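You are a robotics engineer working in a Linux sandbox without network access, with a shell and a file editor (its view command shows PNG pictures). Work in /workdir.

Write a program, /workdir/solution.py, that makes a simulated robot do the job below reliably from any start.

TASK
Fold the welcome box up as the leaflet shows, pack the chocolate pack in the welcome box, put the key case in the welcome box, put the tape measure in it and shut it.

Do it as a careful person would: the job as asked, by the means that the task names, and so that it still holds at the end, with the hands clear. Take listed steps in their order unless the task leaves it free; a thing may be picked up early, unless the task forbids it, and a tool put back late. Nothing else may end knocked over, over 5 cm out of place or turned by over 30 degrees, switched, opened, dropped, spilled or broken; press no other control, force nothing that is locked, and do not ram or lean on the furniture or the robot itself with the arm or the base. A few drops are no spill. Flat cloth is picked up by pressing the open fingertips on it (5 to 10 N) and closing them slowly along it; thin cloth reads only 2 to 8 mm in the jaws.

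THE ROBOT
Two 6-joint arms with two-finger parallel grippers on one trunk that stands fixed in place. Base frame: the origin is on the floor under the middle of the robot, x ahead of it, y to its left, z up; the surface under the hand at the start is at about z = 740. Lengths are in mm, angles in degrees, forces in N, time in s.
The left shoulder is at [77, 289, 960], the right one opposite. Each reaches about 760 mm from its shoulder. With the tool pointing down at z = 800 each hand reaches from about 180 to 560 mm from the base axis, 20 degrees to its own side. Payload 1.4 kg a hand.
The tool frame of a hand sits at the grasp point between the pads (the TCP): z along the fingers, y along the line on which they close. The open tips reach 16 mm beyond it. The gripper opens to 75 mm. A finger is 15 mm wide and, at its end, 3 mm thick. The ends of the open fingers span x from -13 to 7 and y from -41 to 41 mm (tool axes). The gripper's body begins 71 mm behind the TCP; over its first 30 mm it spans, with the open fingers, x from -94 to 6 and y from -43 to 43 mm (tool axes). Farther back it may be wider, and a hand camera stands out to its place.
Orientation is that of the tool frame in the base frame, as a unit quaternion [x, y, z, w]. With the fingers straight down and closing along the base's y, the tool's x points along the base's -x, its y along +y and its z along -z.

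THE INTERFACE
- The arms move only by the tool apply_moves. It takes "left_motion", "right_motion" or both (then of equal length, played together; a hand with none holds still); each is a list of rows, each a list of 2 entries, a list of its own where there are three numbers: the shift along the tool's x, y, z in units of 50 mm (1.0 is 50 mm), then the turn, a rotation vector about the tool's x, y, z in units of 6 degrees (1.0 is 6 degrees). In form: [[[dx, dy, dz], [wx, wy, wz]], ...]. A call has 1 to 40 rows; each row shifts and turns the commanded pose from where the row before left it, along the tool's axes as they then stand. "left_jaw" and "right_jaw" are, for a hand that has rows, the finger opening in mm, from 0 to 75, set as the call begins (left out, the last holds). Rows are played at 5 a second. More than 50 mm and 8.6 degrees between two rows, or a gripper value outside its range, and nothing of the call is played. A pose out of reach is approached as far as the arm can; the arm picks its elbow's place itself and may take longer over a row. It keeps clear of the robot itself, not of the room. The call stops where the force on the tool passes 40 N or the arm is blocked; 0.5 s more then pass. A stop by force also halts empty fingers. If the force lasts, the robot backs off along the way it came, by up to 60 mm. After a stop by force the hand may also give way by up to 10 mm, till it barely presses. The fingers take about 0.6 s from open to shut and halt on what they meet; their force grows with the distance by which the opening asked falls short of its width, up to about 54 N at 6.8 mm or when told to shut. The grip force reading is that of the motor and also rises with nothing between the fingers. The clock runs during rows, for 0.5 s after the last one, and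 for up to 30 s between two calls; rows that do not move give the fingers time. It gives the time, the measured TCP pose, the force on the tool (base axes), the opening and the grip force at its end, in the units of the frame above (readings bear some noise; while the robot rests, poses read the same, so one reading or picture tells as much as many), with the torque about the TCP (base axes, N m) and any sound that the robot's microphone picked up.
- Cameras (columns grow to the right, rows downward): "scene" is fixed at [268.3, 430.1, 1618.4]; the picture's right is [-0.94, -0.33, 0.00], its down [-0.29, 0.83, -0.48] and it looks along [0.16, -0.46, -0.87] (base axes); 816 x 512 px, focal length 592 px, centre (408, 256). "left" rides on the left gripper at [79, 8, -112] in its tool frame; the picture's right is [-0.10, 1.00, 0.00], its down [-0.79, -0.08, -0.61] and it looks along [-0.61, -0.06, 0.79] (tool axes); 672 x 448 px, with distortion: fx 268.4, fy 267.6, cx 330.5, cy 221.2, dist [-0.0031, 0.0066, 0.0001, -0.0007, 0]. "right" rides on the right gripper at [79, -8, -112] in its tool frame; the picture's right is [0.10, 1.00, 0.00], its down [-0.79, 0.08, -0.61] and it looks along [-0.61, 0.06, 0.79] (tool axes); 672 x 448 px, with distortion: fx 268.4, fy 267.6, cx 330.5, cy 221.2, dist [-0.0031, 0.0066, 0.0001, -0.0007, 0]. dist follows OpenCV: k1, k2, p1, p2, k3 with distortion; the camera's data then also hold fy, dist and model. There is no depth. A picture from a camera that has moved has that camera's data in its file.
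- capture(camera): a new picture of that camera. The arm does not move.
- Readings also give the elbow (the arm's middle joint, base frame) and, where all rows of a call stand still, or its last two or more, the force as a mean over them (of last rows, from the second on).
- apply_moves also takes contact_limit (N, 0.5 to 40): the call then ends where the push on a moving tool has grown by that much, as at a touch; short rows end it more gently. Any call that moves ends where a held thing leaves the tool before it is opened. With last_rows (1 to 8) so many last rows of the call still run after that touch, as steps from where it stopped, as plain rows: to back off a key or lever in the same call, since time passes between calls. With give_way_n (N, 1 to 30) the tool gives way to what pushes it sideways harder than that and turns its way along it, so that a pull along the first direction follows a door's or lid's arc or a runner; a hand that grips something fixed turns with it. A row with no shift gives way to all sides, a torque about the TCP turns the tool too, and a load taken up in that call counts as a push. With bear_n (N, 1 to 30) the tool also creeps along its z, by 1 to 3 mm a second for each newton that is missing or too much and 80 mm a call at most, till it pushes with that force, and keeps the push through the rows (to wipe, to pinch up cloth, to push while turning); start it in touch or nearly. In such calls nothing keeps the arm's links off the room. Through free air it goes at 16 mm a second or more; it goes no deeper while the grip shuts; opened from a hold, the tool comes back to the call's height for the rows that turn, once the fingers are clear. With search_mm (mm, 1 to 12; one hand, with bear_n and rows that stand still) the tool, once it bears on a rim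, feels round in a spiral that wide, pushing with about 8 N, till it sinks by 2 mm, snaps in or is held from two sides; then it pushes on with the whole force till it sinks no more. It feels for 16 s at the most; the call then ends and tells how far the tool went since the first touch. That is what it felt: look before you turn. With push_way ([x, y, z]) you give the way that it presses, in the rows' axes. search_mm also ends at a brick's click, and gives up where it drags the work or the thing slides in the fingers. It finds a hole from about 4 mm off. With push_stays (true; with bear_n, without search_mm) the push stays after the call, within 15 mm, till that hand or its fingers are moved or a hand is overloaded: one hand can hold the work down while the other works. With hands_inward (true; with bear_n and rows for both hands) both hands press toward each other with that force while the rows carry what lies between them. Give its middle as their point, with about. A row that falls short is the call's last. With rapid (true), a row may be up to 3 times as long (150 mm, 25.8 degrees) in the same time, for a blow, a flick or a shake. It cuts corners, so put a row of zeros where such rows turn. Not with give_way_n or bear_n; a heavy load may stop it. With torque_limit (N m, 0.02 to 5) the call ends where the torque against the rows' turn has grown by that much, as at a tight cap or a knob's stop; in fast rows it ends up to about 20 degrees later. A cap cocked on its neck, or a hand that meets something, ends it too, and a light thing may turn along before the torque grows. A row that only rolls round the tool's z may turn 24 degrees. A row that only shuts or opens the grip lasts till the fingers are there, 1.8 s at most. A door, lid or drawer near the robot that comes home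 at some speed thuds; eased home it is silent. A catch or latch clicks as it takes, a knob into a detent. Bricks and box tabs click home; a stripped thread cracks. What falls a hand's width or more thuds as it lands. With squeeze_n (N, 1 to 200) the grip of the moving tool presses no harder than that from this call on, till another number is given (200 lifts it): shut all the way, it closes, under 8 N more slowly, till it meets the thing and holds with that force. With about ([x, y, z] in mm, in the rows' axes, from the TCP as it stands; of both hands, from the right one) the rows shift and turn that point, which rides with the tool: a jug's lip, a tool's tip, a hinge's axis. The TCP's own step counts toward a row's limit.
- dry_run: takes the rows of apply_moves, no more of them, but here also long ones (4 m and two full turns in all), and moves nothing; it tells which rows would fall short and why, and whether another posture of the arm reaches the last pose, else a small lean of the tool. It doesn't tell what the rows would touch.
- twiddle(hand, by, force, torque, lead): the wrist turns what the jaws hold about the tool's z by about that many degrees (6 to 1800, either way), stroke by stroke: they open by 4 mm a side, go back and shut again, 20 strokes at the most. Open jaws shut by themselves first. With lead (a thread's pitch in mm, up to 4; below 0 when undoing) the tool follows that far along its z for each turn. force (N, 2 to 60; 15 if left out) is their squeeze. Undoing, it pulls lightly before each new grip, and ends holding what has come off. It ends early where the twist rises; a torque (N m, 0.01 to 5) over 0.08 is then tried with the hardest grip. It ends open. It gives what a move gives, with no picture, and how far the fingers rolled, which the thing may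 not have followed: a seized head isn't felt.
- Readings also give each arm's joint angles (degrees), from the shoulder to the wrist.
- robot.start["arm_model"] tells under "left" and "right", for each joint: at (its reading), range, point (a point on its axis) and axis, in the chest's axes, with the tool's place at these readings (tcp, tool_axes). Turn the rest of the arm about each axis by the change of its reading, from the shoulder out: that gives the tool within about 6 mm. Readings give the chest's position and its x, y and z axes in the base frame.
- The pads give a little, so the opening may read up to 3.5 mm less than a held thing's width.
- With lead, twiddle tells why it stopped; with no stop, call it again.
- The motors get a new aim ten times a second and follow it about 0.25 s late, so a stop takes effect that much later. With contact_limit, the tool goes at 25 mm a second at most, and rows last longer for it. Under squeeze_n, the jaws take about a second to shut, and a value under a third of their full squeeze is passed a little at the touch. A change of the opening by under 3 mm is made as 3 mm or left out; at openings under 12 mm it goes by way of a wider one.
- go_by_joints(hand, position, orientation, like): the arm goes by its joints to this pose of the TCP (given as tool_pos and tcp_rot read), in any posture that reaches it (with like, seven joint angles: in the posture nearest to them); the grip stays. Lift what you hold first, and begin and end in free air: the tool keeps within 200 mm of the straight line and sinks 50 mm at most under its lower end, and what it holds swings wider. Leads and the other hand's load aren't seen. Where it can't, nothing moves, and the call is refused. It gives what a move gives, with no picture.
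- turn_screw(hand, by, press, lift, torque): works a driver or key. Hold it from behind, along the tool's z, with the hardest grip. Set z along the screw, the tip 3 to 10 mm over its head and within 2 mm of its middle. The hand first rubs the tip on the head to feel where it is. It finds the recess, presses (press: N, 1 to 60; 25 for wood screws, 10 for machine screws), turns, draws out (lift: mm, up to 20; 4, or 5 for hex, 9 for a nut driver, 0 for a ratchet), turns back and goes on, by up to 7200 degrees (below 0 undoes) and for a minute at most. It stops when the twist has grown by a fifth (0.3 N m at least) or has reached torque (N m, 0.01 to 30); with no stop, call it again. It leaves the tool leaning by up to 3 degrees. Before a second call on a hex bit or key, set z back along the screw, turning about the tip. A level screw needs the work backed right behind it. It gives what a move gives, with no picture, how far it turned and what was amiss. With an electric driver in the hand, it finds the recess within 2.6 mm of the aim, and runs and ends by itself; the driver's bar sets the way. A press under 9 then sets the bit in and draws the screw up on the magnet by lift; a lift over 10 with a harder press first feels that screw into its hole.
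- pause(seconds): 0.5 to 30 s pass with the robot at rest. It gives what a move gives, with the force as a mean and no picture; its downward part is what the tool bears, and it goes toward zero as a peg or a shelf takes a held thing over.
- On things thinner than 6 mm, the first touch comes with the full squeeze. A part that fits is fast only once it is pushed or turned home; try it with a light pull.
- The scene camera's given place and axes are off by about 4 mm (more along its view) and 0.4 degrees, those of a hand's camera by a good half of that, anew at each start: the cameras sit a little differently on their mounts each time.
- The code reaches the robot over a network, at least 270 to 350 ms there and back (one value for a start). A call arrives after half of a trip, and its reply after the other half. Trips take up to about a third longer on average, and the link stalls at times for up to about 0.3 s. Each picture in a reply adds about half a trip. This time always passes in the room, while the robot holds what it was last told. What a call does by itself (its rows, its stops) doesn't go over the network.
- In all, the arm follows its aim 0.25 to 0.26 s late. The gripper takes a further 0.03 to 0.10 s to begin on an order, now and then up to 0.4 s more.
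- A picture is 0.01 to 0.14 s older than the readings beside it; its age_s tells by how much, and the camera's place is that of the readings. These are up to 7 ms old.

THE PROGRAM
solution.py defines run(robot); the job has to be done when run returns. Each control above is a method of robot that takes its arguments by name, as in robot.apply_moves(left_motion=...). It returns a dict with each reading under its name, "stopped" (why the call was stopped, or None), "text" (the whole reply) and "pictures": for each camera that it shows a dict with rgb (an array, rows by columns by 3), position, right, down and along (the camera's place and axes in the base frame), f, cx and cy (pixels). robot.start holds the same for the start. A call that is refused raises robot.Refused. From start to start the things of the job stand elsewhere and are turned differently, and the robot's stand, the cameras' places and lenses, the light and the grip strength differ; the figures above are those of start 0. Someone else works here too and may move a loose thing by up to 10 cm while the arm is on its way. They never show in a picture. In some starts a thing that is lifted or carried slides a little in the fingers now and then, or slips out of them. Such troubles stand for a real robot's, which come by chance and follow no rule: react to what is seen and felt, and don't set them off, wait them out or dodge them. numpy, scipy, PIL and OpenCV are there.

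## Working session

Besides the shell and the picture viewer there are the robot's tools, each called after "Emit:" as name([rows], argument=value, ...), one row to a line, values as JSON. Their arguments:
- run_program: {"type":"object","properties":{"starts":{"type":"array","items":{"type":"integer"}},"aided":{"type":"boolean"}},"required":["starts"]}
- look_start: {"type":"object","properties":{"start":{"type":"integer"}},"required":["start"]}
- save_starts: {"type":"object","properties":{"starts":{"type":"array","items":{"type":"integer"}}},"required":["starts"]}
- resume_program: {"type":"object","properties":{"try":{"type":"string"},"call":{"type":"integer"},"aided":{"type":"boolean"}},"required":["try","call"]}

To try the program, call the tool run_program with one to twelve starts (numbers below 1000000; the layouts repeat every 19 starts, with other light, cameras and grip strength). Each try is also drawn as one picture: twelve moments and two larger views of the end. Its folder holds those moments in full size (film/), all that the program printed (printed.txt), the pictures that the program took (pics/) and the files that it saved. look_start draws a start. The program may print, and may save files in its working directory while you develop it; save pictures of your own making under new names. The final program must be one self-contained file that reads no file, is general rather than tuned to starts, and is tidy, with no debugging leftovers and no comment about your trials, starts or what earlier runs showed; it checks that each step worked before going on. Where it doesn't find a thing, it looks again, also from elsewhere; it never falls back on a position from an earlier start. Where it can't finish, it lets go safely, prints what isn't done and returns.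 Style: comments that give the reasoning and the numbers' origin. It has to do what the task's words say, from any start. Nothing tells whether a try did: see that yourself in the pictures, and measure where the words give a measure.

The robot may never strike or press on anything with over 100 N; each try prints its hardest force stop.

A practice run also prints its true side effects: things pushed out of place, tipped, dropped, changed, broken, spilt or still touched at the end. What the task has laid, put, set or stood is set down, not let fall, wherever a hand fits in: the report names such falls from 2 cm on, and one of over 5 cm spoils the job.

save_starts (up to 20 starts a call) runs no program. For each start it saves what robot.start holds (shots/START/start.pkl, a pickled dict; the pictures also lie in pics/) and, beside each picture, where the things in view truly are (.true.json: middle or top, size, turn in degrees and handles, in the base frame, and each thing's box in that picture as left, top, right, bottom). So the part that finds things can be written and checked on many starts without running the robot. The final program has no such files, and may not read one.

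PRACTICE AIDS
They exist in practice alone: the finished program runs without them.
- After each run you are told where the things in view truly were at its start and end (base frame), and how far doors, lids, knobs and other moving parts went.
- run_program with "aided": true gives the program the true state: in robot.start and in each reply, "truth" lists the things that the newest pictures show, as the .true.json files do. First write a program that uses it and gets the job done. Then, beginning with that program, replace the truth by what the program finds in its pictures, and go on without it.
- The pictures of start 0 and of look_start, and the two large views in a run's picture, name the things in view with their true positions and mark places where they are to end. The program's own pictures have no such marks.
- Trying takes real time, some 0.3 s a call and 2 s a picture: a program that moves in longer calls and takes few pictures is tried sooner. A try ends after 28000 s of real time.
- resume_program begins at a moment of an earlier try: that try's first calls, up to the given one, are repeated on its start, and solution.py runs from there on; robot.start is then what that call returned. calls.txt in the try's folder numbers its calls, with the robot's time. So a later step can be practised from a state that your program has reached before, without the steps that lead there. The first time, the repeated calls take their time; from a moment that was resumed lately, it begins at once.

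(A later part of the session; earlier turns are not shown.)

```bash
cd /workdir; cat dev/p/85_items.py; cat dev/p/99_run.py
```

```text
# ---------------------------------------------------------------- the things to be packed

def item_outline(name, place):
    return item_corners(name, place)[:, :2]


def note_items(rig, view, least):
    """Note where a view shows things on the table whose outline fits at least so well. Gives their names."""
    seen = set()
    for name in ITEMS:
        if name not in rig.packed:
            place, fit = locate_item(view.picture, view.camera, name)
            if fit >= least:
                rig.items[name] = place
                seen.add(name)
            noted(rig, view, name, place, fit, least)  # dev
    return seen


# Tips, yaw and pitch from which a hand looks over the far, the near and the outer part of its half of the table.
OVERVIEWS = [((370, 300, 260), 0, 14), ((280, 300, 260), 0, 0), ((340, 450, 260), 20, 14), ((420, 220, 280), -10, 28)]


def find_items(rig, *names):
    """Look for things: from where the cameras are, then from one overview after another."""
    missing = set(names)
    hands = sorted(HANDS, key=lambda hand: -SIDE[hand] * sum(rig.items[name][1] for name in names if name in rig.items))
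    for figures in (None, *OVERVIEWS):
        if figures:
            rig.travel({hand: rig.eased(hand, pose(TABLE * UP) @ sided(hand, *figures)) for hand in HANDS},
                       jaws=dict.fromkeys(HANDS, 75), wait=1)
        for camera in (*hands, "scene") if figures else (hands[0], "scene"):
            # The best false match, on the leaflet's print, fits by 0.47; a thing in full view by 0.7 or more.
            missing -= note_items(rig, rig.view(camera), 0.62)
            if not missing:
                return
    raise GiveUp("finding the " + " and the ".join(sorted(missing)))


def shows_inside(rig, view, name):
    """How much of a thing's colour a view shows within the box's rim, as a share of the thing's whole face."""
    shape, B = view.picture.blue.shape, rig.belief.box()
    rim = carry(B, [[u, v, WALL] for u in (-HALF_DEPTH, HALF_DEPTH) for v in (-95, 95)])
    face = item_corners(name, place_of(B) + [0, 0, 90], [CARD + THICKNESS * (len(rig.packed) + 1)])
    rim, face = (silhouette(view.picture, view.camera, corners, shape) for corners in (rim, face))
    colour = cv2.morphologyEx((item_evidence(view.picture, view.camera, name) > 0).astype(np.uint8), cv2.MORPH_OPEN, np.ones((3, 3)))
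    return colour[rim].sum() / max(face.sum(), 1)


def check_packed(rig, name):
    """Look whether the thing lies in the box; if not, where else."""
    shares = [shows_inside(rig, view, name) for view in inspect(rig)[:2]]
    log('inside', name, np.round(shares, 2).tolist(), known(rig, name))  # dev
    if min(shares) > 0.25:
        rig.packed.append(name)
        rig.items.pop(name, None)
    else:
        find_items(rig, name)


def grip_at(point, yaw, pitch):
    return resting(point, attitude(yaw, pitch))


def off_shelf(T):
    """How far camera, gripper and wrist stay from the shelf that bears the arms, which reaches x = 160 and z = 919."""
    points = carry(T, [[79, 0, -112], [-94, 0, -86], [0, 0, -150], [0, 0, -230]])
    return (np.hypot(np.maximum(points[:, 0] - 160, 0), np.maximum(points[:, 2] - 919, 0)) - [30, 25, 55, 55]).min()


def choose_grip(rig, name, place, failed):
    """The hand, yaw and pitch that take the thing across its width with the least lean; None if it is out of reach."""
    length, width = ITEMS[name][:2]
    hand = "left" if place[1] > rig.belief.box()[1, 3] else "right"
    poses = panel_poses(rig.angles)
    points, _, owners = edge_points(PANELS, 15, True)
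    card = carry(rig.belief.box(), [carry(poses[owner], point) for point, owner in zip(points, owners)])
    best = (-np.inf, None)
    for pitch in (0, 10, 20, 30, 40):
        for yaw in (place[2] + np.arange(0, 360, 90 if length == width else 180) + 180) % 360 - 180:
            low, high = (grip_at([*place[:2], TABLE + z], yaw, pitch) for z in (3, 60))
            room = min(rig.posture(hand, low)[1], rig.posture(hand, high)[1], off_shelf(low) / 2, 16)
            # The corners of the gripper's body and the camera have to stay off the box.
            body = carry(low, [[x, y, -70] for x in (-94, -45, 6) for y in (-60, 60)] + [[90, 0, -115]])
            clear = min(np.linalg.norm(body[:, None] - card, axis=2).min(), 35)
            again = sum((abs(yaw - y) < 30) * (1 + (pitch == p)) for _, y, p in failed)
            worth = room - abs(pitch - 10) / 10 + clear / 4 - 5 * again
            if room > 3 and worth > best[0]:
                best = (worth, (hand, yaw, pitch))
    return best[1]


def rake(rig, name, spot):
    """Pull a thing that lies too far out toward the shoulder, and a little toward `spot`, with the half open fingers.

    They are set down behind it or, where the arm ends short of that, on it. Leaning by 48 degrees the hand reaches 680 mm;
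    any flatter and its camera would touch the table."""
    place = rig.items[name]
    hand = "left" if place[1] > rig.belief.box()[1, 3] else "right"
    out = place[:2] - rig.arms[hand].points[0][:2]
    distance, yaw = np.linalg.norm(out), np.degrees(np.arctan2(out[1], out[0]))
    frame = box_at([*place[:2], yaw])
    corners = carry(inv(frame), item_corners(name, place))
    rim = np.linspace(corners, np.roll(corners, 1, axis=0), 20).reshape(-1, 3)
    behind, side = min(((rim[abs(rim[:, 1] - side) < 20, 0].max(), side) for side in (0, -14, 14)), key=lambda b: b[0] + abs(b[1]) / 2)
    first, last = min(behind + 28, 678 - distance), min(445 - distance, -40) + 30
    drift = np.clip(carry(inv(frame), [*spot, 0])[1], 0.3 * (last - first), 0.3 * (first - last))

    def at(x, y, z):
        return grip_at(carry(frame, [x, y, z]), yaw, np.clip((distance + x - 470) / 4, 25, 48))

    rig.travel({hand: [rig.eased(hand, at(-20, side, 130)), rig.eased(hand, at(first, side, 40), 3)]}, jaws={hand: 26})
    rig.move({hand: at(first, side, 2)}, 60, push={hand: -2 * UP})
    state(rig, 'rake', [hand])  # dev
    rig.move({hand: [at(x, y, 2) for x, y in np.linspace([first, side], [last, drift], 5)[1:]]}, 70)
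    state(rig, 'raked', [hand])  # dev
    rig.move({hand: [at(last + 10, drift, 8), at(last + 14, drift, 60)]}, push={hand: np.zeros((2, 3))})
    rig.travel({hand: rig.eased(hand, at(last - 30, drift, 150))})


def pick(rig, name, room):
    """Take a thing and lift it by 3 cm. Gives the hand and its pitch."""
    width, squeeze = ITEMS[name][1:3]
    for _ in range(6):
        before = rig.items[name]
        grip = choose_grip(rig, name, before, room.failed[name])
        if grip is None:
            rake(rig, name, room.spot(name))
            find_items(rig, name)
            continue
        hand, yaw, pitch = grip
        hover = grip_at([*before[:2], TABLE + 60], yaw, pitch)
        far = np.linalg.norm(gap(rig.goal[hand], hover)[:3]) > 40 or np.linalg.norm(gap(rig.goal[hand], hover)[3:]) > 30
        rig.travel({hand: [rig.eased(hand, pose(60 * UP) @ hover)] * int(far) + [hover]}, jaws={hand: 75}, wait=1)
        # The thing may have been moved meanwhile, so it only counts as found when it is seen from right above.
        if name not in note_items(rig, rig.view(hand), 0.72):
            rig.travel({hand: rig.eased(hand, pose(120 * UP) @ hover)})
            find_items(rig, name)
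            continue
        place, step = rig.items[name], 90 if ITEMS[name][0] == width else 180
        yaw += (place[2] - yaw + step / 2) % step - step / 2
        if np.linalg.norm(place[:2] - before[:2]) < 20 and abs(yaw - grip[1]) < 15:
            break
    else:
        raise Snag(f"the {name} could not be reached")
    room.failed[name].append(grip)
    rig.move({hand: grip_at([*place[:2], TABLE + 26], yaw, pitch)})
    rig.settle(hand, within=1.2)
    rig.move({hand: grip_at([*place[:2], TABLE + 3], yaw, pitch)}, 60)
    rig.move({hand: rig.goal[hand]}, jaws={hand: 0}, wait=12, squeeze_n=squeeze)
    state(rig, 'grip %.1f %.1f' % (rig.width(hand), rig.reply[hand + '_grip_force']), [hand])  # dev
    if abs(rig.width(hand) - width + 1) > 5:
        raise Snag(f"the fingers missed the {name}")
    rig.move({hand: pose(27 * UP) @ rig.goal[hand]}, 80, holding=True)
    check_held(rig, hand, name)
    room.failed[name].clear()
    return hand, pitch


def check_held(rig, hand, name):
    if rig.width(hand) < ITEMS[name][1] - 7:
        raise Snag(f"the {name} slipped out of the fingers")


def set_down(rig, hand, name, T, rise):
    """Lower the held thing from just above T until it lies, let it go and rise."""
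    rig.settle(hand, within=1.2)
    check_held(rig, hand, name)
    rig.move({hand: pose(-2 * UP) @ T}, 30)
    state(rig, 'down', [hand])  # dev
    rig.move({}, jaws={hand: ITEMS[name][1] + 9}, wait=3)
    rig.move({hand: [pose(20 * UP) @ T, rig.eased(hand, pose(rise * UP) @ T)]}, squeeze_n=200)


class Workspace:
    """Where the box is folded, and a map of the table that tells how far each place is from all that is yet to be swept."""

    CELL, CORNER = 4.0, np.array([0.0, -800.0])

    def __init__(self, rig):
        self.rig, self.failed = rig, {name: [] for name in ITEMS}      # the grips that did not get a thing up
        x, _, yaw = place_of(rig.belief.box())
        # The arms fold best about 400 mm ahead; a blank that lies farther out is a sign of a table that begins farther out.
        ahead, self.nearest = max(400.0, x - 45), max(300.0, x - 70)
        self.turned, self.home = np.array([ahead, 0, 90 if yaw > 0 else -90]), np.array([ahead + 5, 0, 0])

    def swept(self):
        """Outlines of what the card and the fingers that lift its flaps will still cover of the table."""
        def drawn(place, lines):
            return [carry(box_at(place), [[*p[:2], 0] for p in line])[:, :2] for line in lines]

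        rig, here = self.rig, place_of(self.rig.belief.box())
        outlines = drawn(here, [[(-70, -115), (70, -115), (70, 115), (-70, 115)]])
        if rig.angles["front"] < 40:
            outlines += drawn(self.turned, [[(300, -45), (365, -45), (365, 45), (300, 45)]])
            for place in swing_places(here, self.turned):
                outlines += drawn(place, [line for *_, line in PANELS.values()])
            here = self.turned
        for hand in HANDS:
            if rig.angles[hand + " outer"] < 35:
                outlines += drawn(self.home, [[(u, v * SIDE[hand]) for u, v in ((-45, 0), (45, 0), (45, 305), (-45, 305))]])
                for place in np.linspace(here, self.home, 10):
                    outlines += drawn(place, [PANELS[f"{hand} {panel}"][3] for panel in ("outer", "top", "inner")])
        return outlines

    def distances(self, outlines):
        free = np.ones((250, 400), np.uint8)
        for outline in outlines:
            cv2.fillConvexPoly(free, cv2.convexHull(np.round((outline - self.CORNER) / self.CELL).astype(np.int32)[:, ::-1].copy()), 0)
        return self.CELL * cv2.distanceTransform(free, cv2.DIST_L2, 5)

    def in_the_way(self, margin):
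        room = self.distances(self.swept())
        return [name for name, place in self.rig.items.items()
                if (room[self.distances([item_outline(name, place)]) == 0] < margin).any()]

    def spot(self, name):
        """The nearest place that is clear for this thing and within easy reach."""
        place = self.rig.items[name]
        others = [item_outline(other, p) for other, p in self.rig.items.items() if other != name]
        x, y = self.CELL * np.mgrid[:250, :400] + self.CORNER[:, None, None]
        room = np.minimum(self.distances(self.swept()), self.distances(others) - 12) - np.hypot(*ITEMS[name][:2]) / 2
        reach = np.hypot(x - 60, y - 300 * np.sign(place[1] - self.rig.belief.box()[1, 3]))
        lack = np.maximum(22 - room, 0) + np.maximum(reach - 450, 0) + np.maximum(self.nearest - x, 0)
        best = np.unravel_index((np.hypot(x - place[0], y - place[1]) + 20 * lack).argmin(), x.shape)
        return np.array([x[best], y[best]])


def bring(rig, hand, name, stops, T, rise):
    """Carry a thing by way of `stops` and set it down at T. After a snag it is put back rather than let fall."""
    taken = pose(-27 * UP) @ rig.goal[hand]
    if taken[0, 3] < 295:       # away from the shelf first, or the camera would swing into it
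        stops = [pose([300 - taken[0, 3], 0, 0]) @ rig.goal[hand]] + stops
    try:
        carry_level(rig, hand, stops)
        set_down(rig, hand, name, T, rise)
    except Snag:
        if abs(rig.width(hand) - ITEMS[name][1] + 1) < 5:
            up = max(TABLE + 96 - rig.tip(hand)[2], 0)
            carry_level(rig, hand, [pose(up * UP) @ rig.goal[hand], pose(93 * UP) @ taken, pose(10 * UP) @ taken])
            set_down(rig, hand, name, taken, 130)
        raise


def set_aside(rig, name, room):
    """Move a thing out of the blank's way, carrying it low."""
    hand, pitch = pick(rig, name, room)
    spot = room.spot(name)
    yaw = np.degrees(np.arctan2(spot[1] - 300 * SIDE[hand], spot[0] - 60)) - 30 * SIDE[hand]
    T = grip_at([*spot, TABLE + 3], yaw, pitch)
    bring(rig, hand, name, [pose(27 * UP) @ T, pose(10 * UP) @ T], T, 130)
    rig.move({}, jaws={hand: 75}, wait=1)


def carry_level(rig, hand, stops):
    """Carry a thing by way of these poses; the hand only turns about the upright, and never through its blind side."""
    path, last = [], rig.goal[hand]
    for T in stops:
        was, now = [(np.degrees(np.arctan2(-P[0, 1], P[1, 1])) + 40 * SIDE[hand] + 180) % 360 for P in (last, T)]
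        for t in (0.25, 0.5, 0.75, 1):
            path.append(rig.eased(hand, tip_at((1 - t) * carry(last, TIP) + t * carry(T, TIP),
                                               turn(t * (now - was) * UP) @ last[:3, :3]), 2))
        last = T
    rig.move({hand: path}, 130, holding=True)


def pack(rig, name, room):
    """Lay a thing along the middle of the box, on top of those that are in it."""
    hand, pitch = pick(rig, name, room)

    def over(v, z):
        return grip_at(carry(rig.belief.box(), [4, v * SIDE[hand], z]), place_of(rig.belief.box())[2] - 90 * SIDE[hand], pitch)

    # The thing is brought low to the box's side and lifted only there, so that it would not fall far.
    beside = np.clip(carry(inv(rig.belief.box()), rig.tip(hand))[1] * SIDE[hand], 185, 200)
    height = CARD + THICKNESS * len(rig.packed) + 3
    bring(rig, hand, name, [over(beside, 32), over(beside - 10, 96), over(0, 96), over(0, height + 14)], over(0, height), 105 - height)


# ---------------------------------------------------------------- the job

WALL_UP, EAR_IN, WING_IN = 76, 76, 84     # least angles at which the next fold still clears these panels


def achieve(rig, what, done, step, first=None, look=inspect, tries=4):
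    """Repeat a step until a look shows it done. `first` is what has to be seen to before each try."""
    for _ in range(tries):
        if done():
            return
        try:
            if first:
                first()
            log('>>', what)  # dev
            mark(rig, what)  # dev
            step()
            look(rig)
        except Snag as snag:
            print(f"{what}: {snag}; looking again")
            log('SNAG', snag)  # dev
            recover(rig, look)
    if not done():
        raise GiveUp(what)


def recover(rig, look):
    rig.belief.box_moved(15, 8)
    for _ in range(3):
        try:
            back_off(rig)
            return look(rig)
        except Snag as snag:
            print(f"backing off: {snag}")
            log('SNAG AGAIN', snag)  # dev
    raise GiveUp("getting the hands clear")


def stands_at(rig, goal, shift, angle):
    miss = abs(place_of(rig.belief.box()) - goal)
    return miss[:2].max() < shift and miss[2] < angle


def clear_way(rig, room, margin=4):
    """Move aside whatever lies nearer than `margin` to where the card and the fingers are going."""
    for _ in range(len(ITEMS) + 2):
        name = next(iter(room.in_the_way(margin)), None)
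        if name is None:
            return
        achieve(rig, f"moving the {name} aside", lambda: name not in room.in_the_way(margin), lambda: set_aside(rig, name, room),
                look=lambda rig: find_items(rig, name))
        if rig.angles["back"] > 20:
            inspect(rig)


def straighten(rig, room, shift=15, angle=5):
    """Bring the box to where both arms reach all its parts."""
    achieve(rig, "setting the box straight", lambda: stands_at(rig, room.home, shift, angle), lambda: shift_box(rig, room.home),
            lambda: clear_way(rig, room), tries=6)


def raise_walls(rig, room):
    """Steps 1 and 2 of the leaflet. The hands work on these walls from the sides, so the blank is turned for them."""
    if rig.angles['left back ear'] > 50: return  # dev
    if rig.angles['back'] < 20:  # dev
        achieve(rig, "turning the blank", lambda: stands_at(rig, room.turned, 25, 8), lambda: swing_blank(rig, room.turned),
                lambda: clear_way(rig, room, 16))
    for wall, fold in (("back", fold_back), ("front", fold_front)):
        achieve(rig, f"folding the {wall} wall up", lambda: rig.angles[wall] >= WALL_UP, lambda: fold(rig), lambda: clear_way(rig, room))


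def turn_in_ears(rig, room, hand, least=EAR_IN):
    """Step 3 of the leaflet."""
    achieve(rig, f"folding the {hand} ears in", lambda: min(rig.angles[f"{hand} {wall} ear"] for wall in ("front", "back")) >= least,
            lambda: fold_ears(rig, hand), lambda: straighten(rig, room, 18, 6))


def close_side(rig, room, hand):
    """Steps 4 and 5 of the leaflet."""
    def prepare():
        flat = rig.angles[hand + " outer"] < 20
        if flat:
            turn_in_ears(rig, room, hand, EAR_IN - 8)
        if not any(map(rig.locked, HANDS)):
            # The wing that is pinched stays a little bent, so it had better be the far one, unless this flap is in the way.
            achieve(rig, "setting the walls upright", lambda: min(rig.angles["front"], rig.angles["back"]) >= 81,
                    lambda: square_walls(rig, OTHER[hand] if flat else hand), lambda: straighten(rig, room, 22, 8))
        straighten(rig, room, 18, 7)
        clear_way(rig, room)

    achieve(rig, f"rolling the {hand} side wall", lambda: rig.locked(hand), lambda: fold_side(rig, hand), prepare)


def fold_box(rig, room):
    raise_walls(rig, room)
    for hand in HANDS:
        if not rig.locked('left'):  # dev
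            turn_in_ears(rig, room, hand)
    for hand in HANDS:
        close_side(rig, room, hand)
        # With one side locked the back wall stands firm, and the lid can be bent out of the hands' way.
        if not rig.packed:  # dev
            achieve(rig, "bending the lid back", lambda: rig.angles["lid"] < -10, lambda: open_lid(rig), lambda: straighten(rig, room, 22, 8))


def pack_box(rig, room):
    for name in ITEMS:
        achieve(rig, f"packing the {name}", lambda: name in rig.packed, lambda: pack(rig, name, room),
                lambda: straighten(rig, room, 25, 10), lambda rig: check_packed(rig, name), tries=5)


def close_box(rig, room):
    """Steps 6 and 7 of the leaflet."""
    angles = rig.angles

    def wings():
        return min(angles[hand + " wing"] for hand in HANDS)

    def ready():
        straighten(rig, room)

    achieve(rig, "folding the wings in", lambda: wings() >= 35, lambda: swing_wings(rig), ready)
    achieve(rig, "squaring the wings", lambda: wings() >= WING_IN, lambda: clamp_wings(rig), ready)
    achieve(rig, "folding the tuck flap", lambda: angles["tuck"] >= 36, lambda: crease_tuck(rig), ready)
    achieve(rig, "shutting the lid", lambda: angles["lid"] >= 87, lambda: shut_lid(rig), lambda: angles["lid"] > 15 or ready(),
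            lambda rig: inspect(rig, LOW))


def job(rig):
    if not hasattr(rig, 'room'):  # dev
        survey(rig)
        rig.room = Workspace(rig)
        gauge(rig)  # dev
        find_items(rig, *ITEMS)
    room = rig.room
    fold_box(rig, room)
    pack_box(rig, room)
    close_box(rig, room)


def left_undone(rig):
    undone = [] if all(map(rig.locked, HANDS)) else ["the box is not folded up"]
    undone += [f"the {name} is not packed" for name in ITEMS if name not in rig.packed]
    return undone + ["the lid is not shut"]


def run(robot):
    rig = Rig(robot)
    try:
        job(rig)
        print("The box is folded, packed and shut.")
    except (GiveUp, Snag, robot.Refused) as trouble:
        print(f"Gave up ({trouble}): {'; '.join(left_undone(rig))}.")
        try:
            back_off(rig)
        except (Snag, robot.Refused) as trouble:
            print(f"The hands could not be drawn back ({trouble}).")
```

```bash
cd /workdir; cat dev/p/10_geom.py dev/p/20_arm.py dev/p/30_blank.py
```

```text
import re

import cv2
import numpy as np
from scipy import ndimage
from scipy.optimize import least_squares
from scipy.spatial.transform import Rotation

HANDS = ("left", "right")
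SIDE = {"left": 1, "right": -1}
OTHER = {"left": "right", "right": "left"}
TABLE = 740.0   # height of the table; the calibration ties both arms to this plane
CARD = 2.7      # thickness of the card
TIP = np.array([-0.5, 0.0, 15.5])   # the middle of the shut fingertips' end, in the tool frame
PALM = np.array([6.0, 0.0, -71.0])  # the edge of the gripper's body between the fingers, on the camera's side
UP = np.array([0.0, 0.0, 1.0])


class Snag(Exception):
    """A step went wrong; the hands back off, look and try again."""


class GiveUp(Exception):
    """A step could not be done in several tries."""


# ---------------------------------------------------------------- poses as 4 x 4 matrices

def pose(position=(0, 0, 0), rotation=None):
    T = np.eye(4)
    T[:3, 3] = position
    if rotation is not None:
        T[:3, :3] = rotation
    return T


def turn(vector):
    """The rotation matrix of a rotation vector in degrees."""
    v = np.radians(np.asarray(vector, float))
    angle = np.sqrt(v @ v)
    if angle < 1e-12:
        return np.eye(3)
    x, y, z = v / angle
    K = np.array([[0, -z, y], [z, 0, -x], [-y, x, 0]])
    return np.eye(3) + np.sin(angle) * K + (1 - np.cos(angle)) * K @ K


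def turn_of(R):
    """The rotation vector, in degrees, of a rotation matrix."""
    return np.degrees(cv2.Rodrigues(np.ascontiguousarray(R))[0].ravel()) if np.trace(R) < 2.9 else \
        np.degrees(np.array([R[2, 1] - R[1, 2], R[0, 2] - R[2, 0], R[1, 0] - R[0, 1]]) * (9 - np.trace(R)) / 12)


def inv(T):
    return pose(-T[:3, :3].T @ T[:3, 3], T[:3, :3].T)


def carry(T, points):
    return np.asarray(points, float) @ T[:3, :3].T + T[:3, 3]


def small(six):
    """A pose from three shifts and a rotation vector."""
    return pose(six[:3], turn(six[3:]))


def gap(A, B):
    """B as seen from A, as three shifts and a rotation vector."""
    D = inv(A) @ B
    return np.r_[D[:3, 3], turn_of(D[:3, :3])]


def between(A, B, t):
    return A @ small(t * gap(A, B))


def unit(v):
    v = np.asarray(v, float)
    return v / np.linalg.norm(v)


def sind(angle):
    return np.sin(np.radians(angle))


def cosd(angle):
    return np.cos(np.radians(angle))


DOWN = np.diag([-1.0, 1.0, -1.0])


def attitude(yaw=0.0, pitch=0.0, roll=0.0):
    """A hand that faces `yaw`, its fingers swung from straight down by `pitch` to its front and `roll` to its left."""
    return turn([0, 0, yaw]) @ turn([roll, 0, 0]) @ turn([0, -pitch, 0]) @ DOWN


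# ---------------------------------------------------------------- the arms and their hidden errors

JOINTS = [0, 1, 3, 4, 5, 6]     # the third of the seven listed joints is a fixed dummy
# What a joint lags behind its aim through friction (degrees), as measured in free moves.
JOINT_LAG = np.array([0.08, 0.40, 0.40, 0.28, 0.24, 0.22])
# How far a joint gives per N m (degrees); the readings' torque against the lag shows 80 and 10 N m per radian.
JOINT_GIVE = np.degrees(1 / np.array([80, 80, 80, 10, 10, 10]))
# Spread of an arm's hidden errors: joint zeros, mount of the arm, mount of the hand, sag per N m.
ARM_SPREAD = np.r_[[1.2, 2.5, 2.5, 2.5, 1.5, 2.5], [5] * 3, [0.7] * 3, [2] * 3, [0.5] * 3, [0.01, 0.15, 0.2, 0.6, 0.6, 0.6]]
ARM_STATES = len(ARM_SPREAD)


class Arm:
    """Kinematics of one arm. `errors` turn what the motors read into where the hand truly is."""

    def __init__(self, model, chest):
        self.zero = np.array(model["at"])[JOINTS]
        self.limits = np.array(model["range"], float)[JOINTS]
        self.limits[2, 0] = 36      # nearer to full stretch than 33 degrees at the elbow, the arm shakes and falls short
        self.points = carry(chest, np.array(model["point"])[JOINTS])
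        self.axes = np.array([unit(chest[:3, :3] @ a) for a in np.array(model["axis"])[JOINTS]])
        self.tool = chest @ pose(model["tcp"], Rotation.from_matrix(np.array(model["tool_axes"]).T).as_matrix())

    def forward(self, q):
        """The tool's pose and each joint's point and axis."""
        R, t, points, axes = np.eye(3), np.zeros(3), [], []
        for point, axis, angle in zip(self.points, self.axes, q - self.zero):
            points.append(R @ point + t)
            axes.append(R @ axis)
            step = turn(axis * angle)
            t, R = t + R @ (point - step @ point), R @ step
        return pose(t, R) @ self.tool, np.array(points), np.array(axes)

    def inverse(self, T, q):
        """Joint angles for a pose, starting from q, and their distance from the nearest stop (below 0: out of reach)."""
        q = np.array(q, float)
        for _ in range(40):
            now, points, axes = self.forward(q)
            miss = np.r_[T[:3, 3] - now[:3, 3], 200 * np.radians(turn_of(T[:3, :3] @ now[:3, :3].T))]
            if miss @ miss < 4e-4:
                return q, min((q - self.limits[:, 0]).min(), (self.limits[:, 1] - q).min())
            J = np.vstack([np.cross(axes, now[:3, 3] - points).T, 200 * axes.T])
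            step = np.degrees(np.linalg.solve(J.T @ J + 4 * np.eye(6), J.T @ miss))
            q += step * min(1, 20 / abs(step).max())
            q[5] = (q[5] + 180) % 360 - 180
        return q, -99.0

    def giving(self, q, on_tool=TIP):
        """How far the command must lead each joint (degrees) per newton that a point of the tool pushes along x, y and z."""
        T, points, axes = self.forward(q)
        return JOINT_GIVE[:, None] * np.cross(axes, carry(T, on_tool) - points) / 1000

    def weight(self, q):
        """Rough torque of the arm's own weight at each joint (N m), from guessed link masses."""
        T, p, axes = self.forward(q)
        masses = np.array([0, 1.4, 1.0, 0.45, 0.4, 0.7])
        middles = np.array([p[0], (p[1] + p[2]) / 2, (p[2] + p[3]) / 2, p[4], p[5], 0.8 * p[5] + 0.2 * T[:3, 3]])
        levers = np.array([masses[i:] @ (middles[i:] - p[i]) for i in range(6)])
        return (np.cross(levers, [0, 0, -9.81e-3]) * axes).sum(1)

    def mount(self, errors):
        return pose(self.points[0]) @ small(errors[6:12]) @ pose(-self.points[0])

    def true_pose(self, q, errors, weight=None):
        weight = self.weight(q) if weight is None else weight
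        return self.mount(errors) @ self.forward(q + errors[:6] + errors[18:] * weight)[0] @ small(errors[12:18])

    def aim(self, T, q, errors):
        """The motor angles that truly bring the hand to T, and their distance from the stops."""
        bent, reach = self.inverse(inv(self.mount(errors)) @ T @ inv(small(errors[12:18])), q + errors[:6])
        q = bent - errors[:6]
        q = q - errors[18:] * self.weight(q)
        return q, -99.0 if reach == -99.0 else min((q - self.limits[:, 0]).min(), (self.limits[:, 1] - q).min())


class Belief:
    """A Kalman filter over both arms' hidden errors, the scene camera's error and the box's place."""

    PART = {"left": slice(0, ARM_STATES), "right": slice(ARM_STATES, 2 * ARM_STATES),
            "scene": slice(2 * ARM_STATES, 2 * ARM_STATES + 6), "box": slice(2 * ARM_STATES + 6, 2 * ARM_STATES + 9)}

    def __init__(self):
        spread = np.r_[ARM_SPREAD, ARM_SPREAD, [4, 4, 6, 0.4, 0.4, 0.4], [30, 30, 10]]
        self.mean = np.zeros(len(spread))
        self.cov = np.diag(spread ** 2)

    def box(self, mean=None):
        """The box's frame: origin on the table under the middle of its floor, x to its back wall, y to its left."""
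        x, y, yaw = (self.mean if mean is None else mean)[self.PART["box"]]
        return pose([x, y, TABLE], turn([0, 0, yaw]))

    def box_moved(self, shift, angle, to=None):
        """Forget the box's place by so many mm and degrees; `to` is where it is thought to be now."""
        part = self.PART["box"]
        self.cov[part, part] += np.diag([shift, shift, angle]) ** 2.0
        if to is not None:
            self.mean[part] = to

    def box_seen(self, place, cov):
        part = self.PART["box"]
        self.cov[part, :], self.cov[:, part] = 0, 0
        self.mean[part], self.cov[part, part] = place, cov

    def linear(self, predict, parts):
        """A predicted pose and how it changes with the states of the named parts."""
        T = predict(self.mean)
        H = np.zeros((6, len(self.mean)))
        for part in parts:
            for i in range(self.PART[part].start, self.PART[part].stop):
                nudged = self.mean.copy()
                nudged[i] += 0.05
                H[:, i] = gap(T, predict(nudged)) / 0.05
        return T, H

    def learn(self, H, prior, change, posterior):
        """Take over a fit that moved a predicted pose by `change` and shrank its covariance to `posterior`."""
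        gain = self.cov @ H.T @ np.linalg.inv(prior)
        self.mean = self.mean + gain @ change
        self.cov = self.cov - gain @ (prior - posterior) @ gain.T
        self.cov = (self.cov + self.cov.T) / 2


# ---------------------------------------------------------------- the box's panels

# Each panel of the blank: its parent, a point and the direction of its crease (turning about it folds the panel up),
# and its outline, all in the box's frame with the blank flat. Measured from rectified pictures and fitted to 0.3 mm.
# An outline point marked True begins a cut edge that shows against the table.
def _left_panels():
    return {
        "front ear": ("front", (0, 100), (1, 0), [(-62.5, 100, False), (-62.5, 154.7, True), (-110, 154.7, True),
                                                  (-122.7, 131, True), (-125.9, 100, False)]),
        "back ear": ("back", (0, 100), (1, 0), [(125.9, 100, True), (122.7, 131, True), (110, 154.7, True),
                                                (62.5, 154.7, False), (62.5, 100, False)]),
        "outer": ("floor", (0, 103), (1, 0), [(60, 103, False), (60, 157, True), (60, 172.5, False), (-60, 172.5, True),
                                              (-60, 157, False), (-60, 103, False)]),
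        "top": ("outer", (0, 172.5), (1, 0), [(56, 172.5, False), (56, 179.2, False), (-56, 179.2, False),
                                              (-56, 172.5, False)]),
        "inner": ("top", (0, 179.2), (1, 0), [(55.6, 179.2, True), (53, 245.5, True), (42, 245.5, False), (20, 245.5, True),
                                              (-20, 245.5, False), (-42, 245.5, True), (-53, 245.5, True),
                                              (-55.6, 179.2, False)]),
        "wing": ("lid", (0, 92.5), (1, 0), [(235.3, 92.5, True), (214.4, 152.1, True), (177.4, 152.1, True),
                                            (166, 143.4, True), (155, 134.6, True), (140.2, 119, True), (132.5, 104, False),
                                            (131, 92.5, False)]),
    }


PANELS = {
    "floor": (None, None, None, [(59.3, -103, False), (59.3, 103, False), (-59.3, 103, False), (-59.3, -103, False)]),
    "front": ("floor", (-59.3, 0), (0, 1), [(-59.3, -100, False), (-59.3, 100, False), (-127.5, 100, True), (-127.5, 11, False),
                                            (-118, 5, False), (-118, -5, False), (-127.5, -11, True), (-127.5, -100, False)]),
    "back": ("floor", (59.3, 0), (0, -1), [(127.8, -100, False), (127.8, 100, False), (59.3, 100, False), (59.3, -100, False)]),
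    "lid": ("back", (127.8, 0), (0, -1), [(241.5, -92.5, False), (241.5, 92.5, False), (127.8, 92.5, False),
                                          (127.8, -92.5, False)]),
    "tuck": ("lid", (241.5, 0), (0, -1), [(241.5, -87.6, True), (282.4, -87.6, True), (291, -86, True), (298, -81.4, True),
                                          (302.7, -74.4, True), (304.5, -66, True), (304.5, 66, True), (302.7, 74.4, True),
                                          (298, 81.4, True), (291, 86, True), (282.4, 87.6, True), (241.5, 87.6, False)]),
}
for _name, (_parent, _point, _axis, _line) in _left_panels().items():
    _own = _parent in ("outer", "top")
    PANELS["left " + _name] = ("left " * _own + _parent, _point, _axis, _line)
    # Mirrored and run through backwards, so that every outline goes anticlockwise.
    PANELS["right " + _name] = ("right " * _own + _parent, (0, -_point[1]), (-1, 0),
                                [(x, -y, _line[i - 1][2]) for i, (x, y, _) in reversed(list(enumerate(_line)))])
CREASES = [name for name in PANELS if name != "floor"]
HALF_DEPTH, HALF_WIDTH, WALL = 59.3, 103.0, 68.5     # from the floor's middle to its creases; the walls' height
LID, TUCK = 113.7, 63.0                              # from crease to crease or end
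SIDE_FLAP = 142.5                                    # outer wall, top and inner wall together


def panel_poses(angles):
    """Where each panel lies in the box's frame when the creases stand at `angles` (degrees, 0 if not named)."""
    poses = {}
    for name, (parent, point, axis, _) in PANELS.items():
        if parent is None:
            poses[name] = np.eye(4)
        else:
            hinge = np.array([*point, CARD / 2])
            R = turn(np.array([*axis, 0.0]) * angles.get(name, 0.0))
            poses[name] = poses[parent] @ pose(hinge - R @ hinge, R)
    return poses


def edge_points(names, step=5.0, every=False):
    """Points on the panels' cut edges (on all edges with `every`), the outward direction at each and its panel."""
    points, outward, owners = [], [], []
    for name in names:
        line = PANELS[name][3]
        for a, b in zip(line, line[1:] + line[:1]):
            if a[2] or every:
                along = np.array([b[0] - a[0], b[1] - a[1], 0.0])
                count = max(1, int(np.linalg.norm(along) / step))
                for t in (np.arange(count) + 0.5) / count:
                    points.append(np.array([a[0], a[1], CARD]) + t * along)
                    outward.append(unit([along[1], -along[0], 0]))
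                    owners.append(name)
    return np.array(points), np.array(outward), np.array(owners)
```

```bash
cd /workdir; cat dev/p/50_rig.py dev/p/55_frames.py
```

```text
# ---------------------------------------------------------------- moving the hands by their true poses

ROW_TIME = 0.2


def tip_at(point, rotation, on_tool=TIP):
    """The tool pose that puts a point of the tool on `point`."""
    return pose(np.asarray(point, float) - rotation @ on_tool, rotation)


class Rig:
    """Both arms and the cameras. Poses are true ones; the hidden errors and the joints' friction are made up for."""

    def __init__(self, robot):
        self.robot, self.reply = robot, robot.start
        axes = Rotation.from_matrix(np.array(self.reply["chest axes"]).T).as_matrix()
        self.arms = {h: Arm(self.reply["arm_model"][h], pose(self.reply["chest position"], axes)) for h in HANDS}
        self.belief = Belief()
        self.camera = dict(CAMERA_MOUNT)
        self.wanted, self.lead, self.command, self.goal, self.push = {}, {}, {}, {}, {}
        self.astray, self.holder, self.rolling = True, None, HANDS[0]
        self.clicks = dict.fromkeys(HANDS, 0)           # heard while each side wall was the one being rolled
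        self.bearing = dict.fromkeys(HANDS, TIP)        # the point of each tool that pushes
        self.items, self.packed = {}, []                # where the things on the table were last seen; those in the box
        self.seen = dict.fromkeys(CREASES, 0.0)         # the creases' angles as last seen
        self.angles = dict(self.seen)                   # and as the steps since then should have left them
        self.regain()

    def errors(self, hand, mean=None):
        return (self.belief.mean if mean is None else mean)[Belief.PART[hand]]

    def read_pose(self, hand):
        return pose(self.reply[hand + "_tool_pos"], Rotation.from_quat(self.reply[hand + "_tcp_rot"]).as_matrix())

    def joints(self, hand, read=None):
        """Motor angles, from the tool's pose because that reads finer than the angles do."""
        listed = np.array(self.reply[hand + "_joint angles"])[JOINTS]
        return self.arms[hand].inverse(self.read_pose(hand) if read is None else read, listed)[0]

    def where(self, hand):
        return self.arms[hand].true_pose(self.joints(hand), self.errors(hand))

    def force(self, hand):
        return np.array(self.reply[hand + "_force"], float)

    def width(self, hand):
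        return self.reply[hand + "_grip_width"]

    def take_over(self, hand):
        """Rows are steps from the commanded pose, which no reading tells: set it to where the hand is."""
        try:
            self.reply = self.robot.go_by_joints(hand=hand, position=list(self.reply[hand + "_tool_pos"]),
                                                 orientation=list(self.reply[hand + "_tcp_rot"]),
                                                 like=list(self.reply[hand + "_joint angles"]))
        except self.robot.Refused:
            pass
        self.rest(hand)

    def rest(self, hand):
        self.command[hand], self.wanted[hand] = self.read_pose(hand), self.joints(hand)
        self.lead[hand], self.goal[hand], self.push[hand] = np.zeros(6), self.where(hand), np.zeros(3)

    def halt(self, commands):
        """Give up both hands' goals. `commands` are those that the robot still holds."""
        for hand in HANDS:
            self.rest(hand)
        self.command.update(commands)

    def tip(self, hand):
        return carry(self.where(hand), TIP)

    def load(self, hand):
        """The force that the fingertips put on what they touch, from how far the joints lag their command."""
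        q = self.joints(hand)
        lag = self.arms[hand].inverse(self.command[hand], q)[0] - q - self.lead[hand]
        return np.linalg.lstsq(self.arms[hand].giving(q) / JOINT_LAG[:, None], lag / JOINT_LAG, rcond=None)[0]

    def firmer(self, hand):
        """The push that would have kept the fingertips on their goal against what they meet now."""
        q = self.joints(hand)
        T, points, axes = self.arms[hand].forward(q)
        soft = np.cross(axes, carry(T, TIP) - points).T @ np.radians(self.arms[hand].giving(q))
        return self.push[hand] + np.linalg.solve(soft, carry(self.goal[hand], TIP) - self.tip(hand))

    def reach(self, hand, poses):
        """The least distance of any joint from its stop over these poses (degrees; below 0: out of reach)."""
        q, least = self.wanted[hand], np.inf
        for T in poses:
            q, room = self.arms[hand].aim(T, q, self.errors(hand))
            least = min(least, room)
            if room < 0:
                break
        return least

    def eased(self, hand, T, room=6.0):
        """The pose with its tips swung away from the shoulder just far enough to keep every joint `room` from its stop."""
        tip = carry(T, TIP)
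        axis = unit(np.cross(tip - self.arms[hand].points[0], UP))
        for angle in range(0, 61, 4):
            swung = tip_at(tip, turn(angle * axis) @ T[:3, :3])
            if self.posture(hand, swung)[1] > room:
                return swung
        return T

    def posture(self, hand, T):
        """Motor angles for a pose, found from the rest posture turned toward it, and their distance from the stops."""
        arm = self.arms[hand]
        was, now = arm.tool[:3, 3] - arm.points[0], T[:3, 3] - arm.points[0]
        q = arm.zero + [np.degrees(np.arctan2(np.cross(was, now) @ arm.axes[0], was[:2] @ now[:2])), 20, -10, -30, 0, 0]
        seed, _, axes = arm.forward(q)
        roll = turn_of(T[:3, :3] @ seed[:3, :3].T) @ axes[5]
        return arm.aim(T, q + [0, 0, 0, 0, 0, roll], self.errors(hand))

    def way(self, hand, T, start=None):
        """Poses up to T with the tips on a straight line and the wrist's joints turning evenly, clear of their stops."""
        start = self.goal[hand] if start is None else start
        first, last = self.posture(hand, start)[0], self.posture(hand, T)[0]
        poses = []
        for t in np.linspace(0, 1, 7)[1:-1]:
            even = self.arms[hand].true_pose(first + t * (last - first), self.errors(hand))
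            straight = tip_at((1 - t) * carry(start, TIP) + t * carry(T, TIP), even[:3, :3])
            poses.append(self.eased(hand, straight, 3))
        return poses + [T]

    def _aim(self, hand, q):
        """The pose to command for motor angles q: they need a lead for the joints' friction and for the push."""
        arm = self.arms[hand]
        self.wanted[hand] = q
        return arm.forward(q + self.lead[hand] + arm.giving(q, self.bearing[hand]) @ self.push[hand])[0]

    def _play(self, aims, jaws, holding=False, **options):
        """Play lists of commanded poses. A stop by force, or by the loss of what a hand is `holding`, is a snag."""
        count = max(len(a) for a in aims.values())
        moving, stops = {*aims, *jaws}, 0
        aims = {h: aims.get(h, [self.command[h]] * count) for h in HANDS}
        done = 0
        while done < count:
            rows, ends, before = {h: [] for h in HANDS}, [], dict(self.command)
            while done + len(ends) < count and len(rows["left"]) < 32:
                starts, goals = dict(self.command), {h: aims[h][done + len(ends)] for h in HANDS}
                gaps = np.array([gap(starts[h], goals[h]) for h in HANDS])
                # A row may shift by 50 mm and turn by 8.6 degrees.
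                parts = int(max(np.linalg.norm(gaps[:, :3], axis=1).max() / 45, np.linalg.norm(gaps[:, 3:], axis=1).max() / 8)) + 1
                for hand in HANDS:
                    for part in range(parts):
                        T = between(starts[hand], goals[hand], (part + 1) / parts)
                        step, self.command[hand] = gap(self.command[hand], T), T
                        rows[hand].append([(step[:3] / 50).tolist(), (step[3:] / 6).tolist()])
                ends.append(len(rows["left"]))
            try:
                self.hear(self.robot.apply_moves(**{h + "_motion": rows[h] for h in moving},
                                                 **{h + "_jaw": float(w) for h, w in jaws.items()}, **options))
            except self.robot.Refused as refusal:
                self.halt(before)
                raise Snag(f"a move was refused: {refusal}") from None
            stopped = self.reply["stopped"]
            if not stopped:
                # An arm that falls short of a pose keeps its command. Its soft joints make up for a few millimetres.
                if max(map(float, re.findall(r"short by ([\d.]+) mm", self.reply["text"])), default=0) > 12:
                    self.halt(dict(self.command))
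                    raise Snag("an arm fell short of its pose")
                done += len(ends)
                continue
            # Any stop sets both commands to the measured poses. Two kinds are no reason to end the move: card that slides
            # between the fingers is taken for a thing lost, and a hand that bears on the box feels every jolt of the card.
            self.astray, stops = True, stops + 1
            row = re.search(r"row (\d+)", stopped)
            slid = "left the tool" in stopped and not holding and stops <= 6
            jolted = "force" in stopped and stops <= 2 and any(f"({h} hand)" in stopped and self.push[h][2] < -8 for h in HANDS)
            if not slid and not jolted:
                self.halt({})
                raise Snag(stopped)
            self.command, moving = {h: self.read_pose(h) for h in HANDS}, set(HANDS)
            done += min(np.searchsorted(ends, int(row.group(1))), len(ends) - 1) if row else len(ends) - 1

    def hear(self, reply):
        self.reply = reply
        self.clicks[self.rolling] += str(reply.get("heard")).count("click")

    def locked(self, hand):
        """Whether both tabs of that side wall have clicked home."""
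        return self.clicks[hand] >= 2

    def wait(self, seconds):
        self.hear(self.robot.pause(seconds=seconds))

    def regain(self):
        """With both hands in free air, make the commanded poses known again after a stop."""
        if self.astray:
            for hand in HANDS:
                self.take_over(hand)
            self.astray = False

    def move(self, paths, speed=120.0, jaws=None, wait=0, push=None, **options):
        """Take each hand through its poses (lists of equal length, passed together) at `speed` mm/s.

        `push` gives the force that a hand's tips are to exert, for the last pose or for each; it lasts until it is changed."""
        jaws, push = jaws or {}, push or {}
        paths = {h: [self.goal[h]] + (list(p) if isinstance(p, list) else [p]) for h, p in paths.items()}
        legs = max([len(p) for p in paths.values()], default=2 if push else 0)
        braced = self.holder and OTHER[self.holder] in push and self.holder not in push
        paths.update({h: [self.goal[h]] * legs for h in (HANDS if braced else push) if h not in paths})
        forces = {}
        for hand in paths:
            asked = np.array(push.get(hand, self.push[hand]), float)
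            forces[hand] = np.linspace(self.push[hand], asked, legs) if asked.ndim == 1 else np.vstack([self.push[hand], asked])
        if braced:
            # The hand that holds the box down takes half of the other's level push; the table's friction takes the rest.
            forces[self.holder][1:, :2] = -0.5 * forces[OTHER[self.holder]][1:, :2]
        dense = {h: [] for h in paths}
        for leg in range(1, legs):
            gaps = np.array([gap(p[leg - 1], p[leg]) for p in paths.values()])
            shift, angle = np.linalg.norm(gaps[:, :3], axis=1).max(), np.linalg.norm(gaps[:, 3:], axis=1).max()
            rise = max(np.linalg.norm(f[leg] - f[leg - 1]) for f in forces.values())
            # A turn counts as 3 mm a degree. A row may turn 8.6 degrees at most, and each newton turns it by up to 1.5.
            count = int(np.ceil(max(max(shift, 3 * angle) / (speed * ROW_TIME), (angle + 1.5 * rise) / 6.5, 1e-6)))
            for hand, path in paths.items():
                f = forces[hand]
                dense[hand] += [(between(path[leg - 1], path[leg], t), f[leg - 1] + t * (f[leg] - f[leg - 1]))
                                for t in np.arange(1, count + 1) / count]
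        angles = {}
        for hand, stations in dense.items():
            q, angles[hand] = self.wanted[hand], []
            for T, _ in stations:
                q, room = self.arms[hand].aim(T, q, self.errors(hand))
                if room < 0.5:
                    raise Snag(f"the {hand} hand cannot reach {np.round(T[:3, 3])} (joints {np.round(q)})")
                angles[hand].append(q)
        aims = {}
        for hand, qs in angles.items():
            aims[hand] = []
            for q, (_, force) in zip(qs, dense[hand]):
                self.lead[hand] = np.clip(self.lead[hand] + 3 * (q - self.wanted[hand]), -JOINT_LAG, JOINT_LAG)
                self.push[hand] = force
                aims[hand].append(self._aim(hand, q))
            self.goal[hand] = paths[hand][-1]
        aims = {h: aims.get(h) or [self.command[h]] for h in {*aims, *jaws}}
        count = max(len(a) for a in aims.values()) + wait
        self._play({h: (a + a[-1:] * count)[:count] for h, a in aims.items()}, jaws, **options)

    def travel(self, stops, speed=180.0, **options):
        """Take the hands through free air by way of their stops."""
        paths = {}
        for hand, poses in stops.items():
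            poses = poses if isinstance(poses, list) else [poses]
            paths[hand] = [T for start, end in zip([self.goal[hand]] + poses, poses) for T in self.way(hand, end, start)]
        count = max(len(p) for p in paths.values())
        self.move({h: (p + p[-1:] * count)[:count] for h, p in paths.items()}, speed, **options)

    def hold_down(self, hand, T, newtons):
        """Set shut fingertips on the box's floor at T, from just above, and keep them pressed there."""
        self.move({hand: T}, 40)
        self.move({}, push={hand: -newtons * UP})
        self.holder = hand

    def let_up(self):
        hand, self.holder = self.holder, None
        self.move({}, push={hand: np.zeros(3)})

    def settle(self, *hands, within=0.8):
        """Nudge free hands until the readings put them on their goals."""
        for _ in range(3):
            off = [h for h in hands if np.linalg.norm(gap(self.goal[h], self.where(h))[:3]) > within]
            if not off:
                return
            aims = {}
            for hand in off:
                q = self.arms[hand].aim(self.goal[hand], self.wanted[hand], self.errors(hand))[0]
                miss, lead = q - self.joints(hand), self.lead[hand]
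                # A joint that must turn back first has to cross its friction band.
                back = (miss * lead < 0) & (abs(miss) > 0.08)
                self.lead[hand] = np.clip(np.where(back, 0.7 * np.sign(miss) * JOINT_LAG, lead + 0.8 * miss), -1.5, 1.5)
                aims[hand] = [self._aim(hand, q)]
            self._play(aims, {})

    def look(self, name):
        return Picture(name, self.robot.capture(camera=name)["pictures"][name])

    def viewpoint(self, picture):
        """A function from the filter's state to the true pose of the camera that took a picture."""
        if picture.name == "scene":
            return lambda mean: picture.given @ small(mean[Belief.PART["scene"]])
        hand, arm = picture.name, self.arms[picture.name]
        q = self.joints(hand, picture.given @ inv(CAMERA_MOUNT[hand]))
        weight = arm.weight(q)
        return lambda mean: arm.true_pose(q, self.errors(hand, mean), weight) @ self.camera[hand]

    def view(self, name):
        picture = self.look(name)
        return View(picture, self.viewpoint(picture)(self.belief.mean), self.camera.get(name))

    def sight_blank(self, picture):
        """Learn from the edges of the flat blank. Tells whether they were found where they were expected."""
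        camera = self.viewpoint(picture)
        T, H = self.belief.linear(lambda mean: inv(self.belief.box(mean)) @ camera(mean), [picture.name, "box"])
        # Play in the joints shifts a hand's camera by about 0.7 mm and 0.15 degrees from picture to picture.
        play = [0.01] * 6 if picture.name == "scene" else [0.7] * 3 + [0.15] * 3
        prior = H @ self.belief.cov @ H.T + np.diag(play) ** 2
        change, cov, count = fit_flat_edges(picture, T, prior, *edge_points(PANELS)[:2])
        log('sight', picture.name, count, change)  # dev
        if count >= 55:       # a clear view shows 100 to 230 edge points
            self.belief.learn(H, prior, change, cov)
        return count >= 55


# ---------------------------------------------------------------- poses tied to the box

def place_of(B):
    return np.array([B[0, 3], B[1, 3], np.degrees(np.arctan2(B[1, 0], B[0, 0]))])


def box_at(place):
    return pose([place[0], place[1], TABLE], turn([0, 0, place[2]]))


def sided(hand, point, yaw=0.0, pitch=0.0, elevation=90.0):
    """The tips at `point`. The figures are those for the left hand; for the right one they are mirrored."""
    side = SIDE[hand]
    return tip_at([point[0], side * point[1], point[2]], attitude(side * yaw, pitch, side * (elevation - 90)))


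def inbox(rig, hand, *figures):
    return rig.belief.box() @ sided(hand, *figures)


def box_vector(rig, hand, vector):
    return rig.belief.box()[:3, :3] @ (np.asarray(vector, float) * [1, SIDE[hand], 1])


def lid_frame(lid, back=90.0):
    """In the box's frame: the origin on the lid's crease, z along the lid and x out of its outer face."""
    return pose([HALF_DEPTH, 0, CARD / 2], turn([0, 90 - back, 0])) @ pose([0, 0, WALL], turn([0, -lid, 0]))


def on_front(rig, hand, front, height=50.0):
    """The jaws astride the front wall. The hand leans to its own side, which keeps its wrist off the tuck flap."""
    return rig.belief.box() @ pose([-HALF_DEPTH, 0, CARD / 2], turn([0, front - 90, 0])) @ sided(hand, (0, 52, height), -90, 50)


def on_wing(rig, hand, wing, lid, back=90.0, radius=20.0, along=45.0):
    """The jaws astride a wing, `radius` from its crease. The wrist cannot turn back far enough to lie along a flat one."""
    point = (-radius * sind(wing), 92.5 + radius * cosd(wing), along)
    return rig.belief.box() @ lid_frame(lid, back) @ sided(hand, point, max(wing, 24) - 90, 58)


# Where the hands look at the box from: the tips in mm from the box's middle, then yaw and pitch. From BESIDE, which is
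# clear of the box in any state, a camera sees the box between its fingers; the hands wait there between the steps.
BESIDE, ABOVE, ASIDE = ((-70, 235, 240), -60, 36), ((-40, 140, 280), -70, 14), ((-30, 280, 270), -80, 36)
LOW = ((-20, 215, 120), -85, 45)


def lookout(rig, hand, figures=BESIDE):
    return rig.eased(hand, pose(rig.belief.box()[:3, 3]) @ sided(hand, *figures), 4)


def expected_box(rig, views):
    """A fit that starts from what the steps so far should have made of the box."""
    fixed, covered = [], []
    for hand in filter(rig.locked, HANDS):
        covered += [f"{hand} {panel}" for panel in ("front ear", "back ear", "inner")]
        fixed += covered + [f"{hand} outer", f"{hand} top", "front", "back"]
    angles = {**rig.angles, **dict.fromkeys(fixed, 89.6)}
    if sum(map(rig.locked, HANDS)) == 1:
        angles.update(front=88, back=88)
    part = Belief.PART["box"]
    fit = BoxFit(views, rig.belief.mean[part], angles, np.sqrt(np.diag(rig.belief.cov)[part]) + 2, fixed, covered)
    return fit, {**rig.seen, **{name: angles[name] for name in fixed}}


def inspect(rig, first=BESIDE):
    """Learn the box's place and the angles of its creases, from more and more sides while there is doubt. Gives the views."""
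    views = []
    for figures in (first, ABOVE, ASIDE):
        rig.travel({hand: lookout(rig, hand, figures) for hand in HANDS}, jaws=dict.fromkeys(HANDS, 75), squeeze_n=200, wait=1)
        rig.regain()
        views += [rig.view(name) for name in HANDS + ("scene",) * (figures is ASIDE)]
        fit, earlier = expected_box(rig, views)
        if fit.follow():
            break
        if figures is not first:
            fit.search(earlier)
            if fit.share > 0.7:
                break
    inspected(rig, fit, views)  # dev
    if fit.share < 0.6:
        raise GiveUp("finding the box again")
    rig.belief.box_seen(fit.state[:3], fit.cov[:3, :3])
    rig.angles.update(fit.angles(fit.state))
    rig.seen = dict(rig.angles)
    for view in views[:2]:
        note_items(rig, view, 0.75)
    if figures is not BESIDE:
        rig.travel({hand: lookout(rig, hand) for hand in HANDS})
    return views


def back_off(rig):
    """After a snag: let go, and draw each hand back along its fingers and up.

    The upper hand goes first. One that holds the box down goes last, or the other might take the light box along."""
    holder, rig.holder, rig.bearing = rig.holder, None, dict.fromkeys(HANDS, TIP)
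    rig.move({}, push={hand: -14 * UP * (hand == holder) for hand in HANDS})
    rig.move({}, jaws={h: min(75, rig.width(h) + 14) for h in HANDS if h != holder}, wait=3, squeeze_n=200)
    for hand in sorted(HANDS, key=lambda h: (h == holder, -carry(rig.goal[h], [0, 0, -150])[2])):
        if hand == holder:
            rig.move({}, push={hand: np.zeros(3)})
        T = rig.goal[hand]
        if np.linalg.norm(gap(T, lookout(rig, hand))[:3]) > 40:
            rise = max(TABLE + 250 - T[2, 3], 0)
            drawn = [T @ pose([0, 0, -d]) for d in (25, 50, 75)]
            above = [pose(t * max(rise + 75 * T[2, 2], 0) * UP) @ drawn[-1] for t in (0.3, 0.6, 1)]
            rig.move({hand: [rig.eased(hand, P, 4) for P in drawn + above]}, 100)
            rig.travel({hand: lookout(rig, hand)})
```

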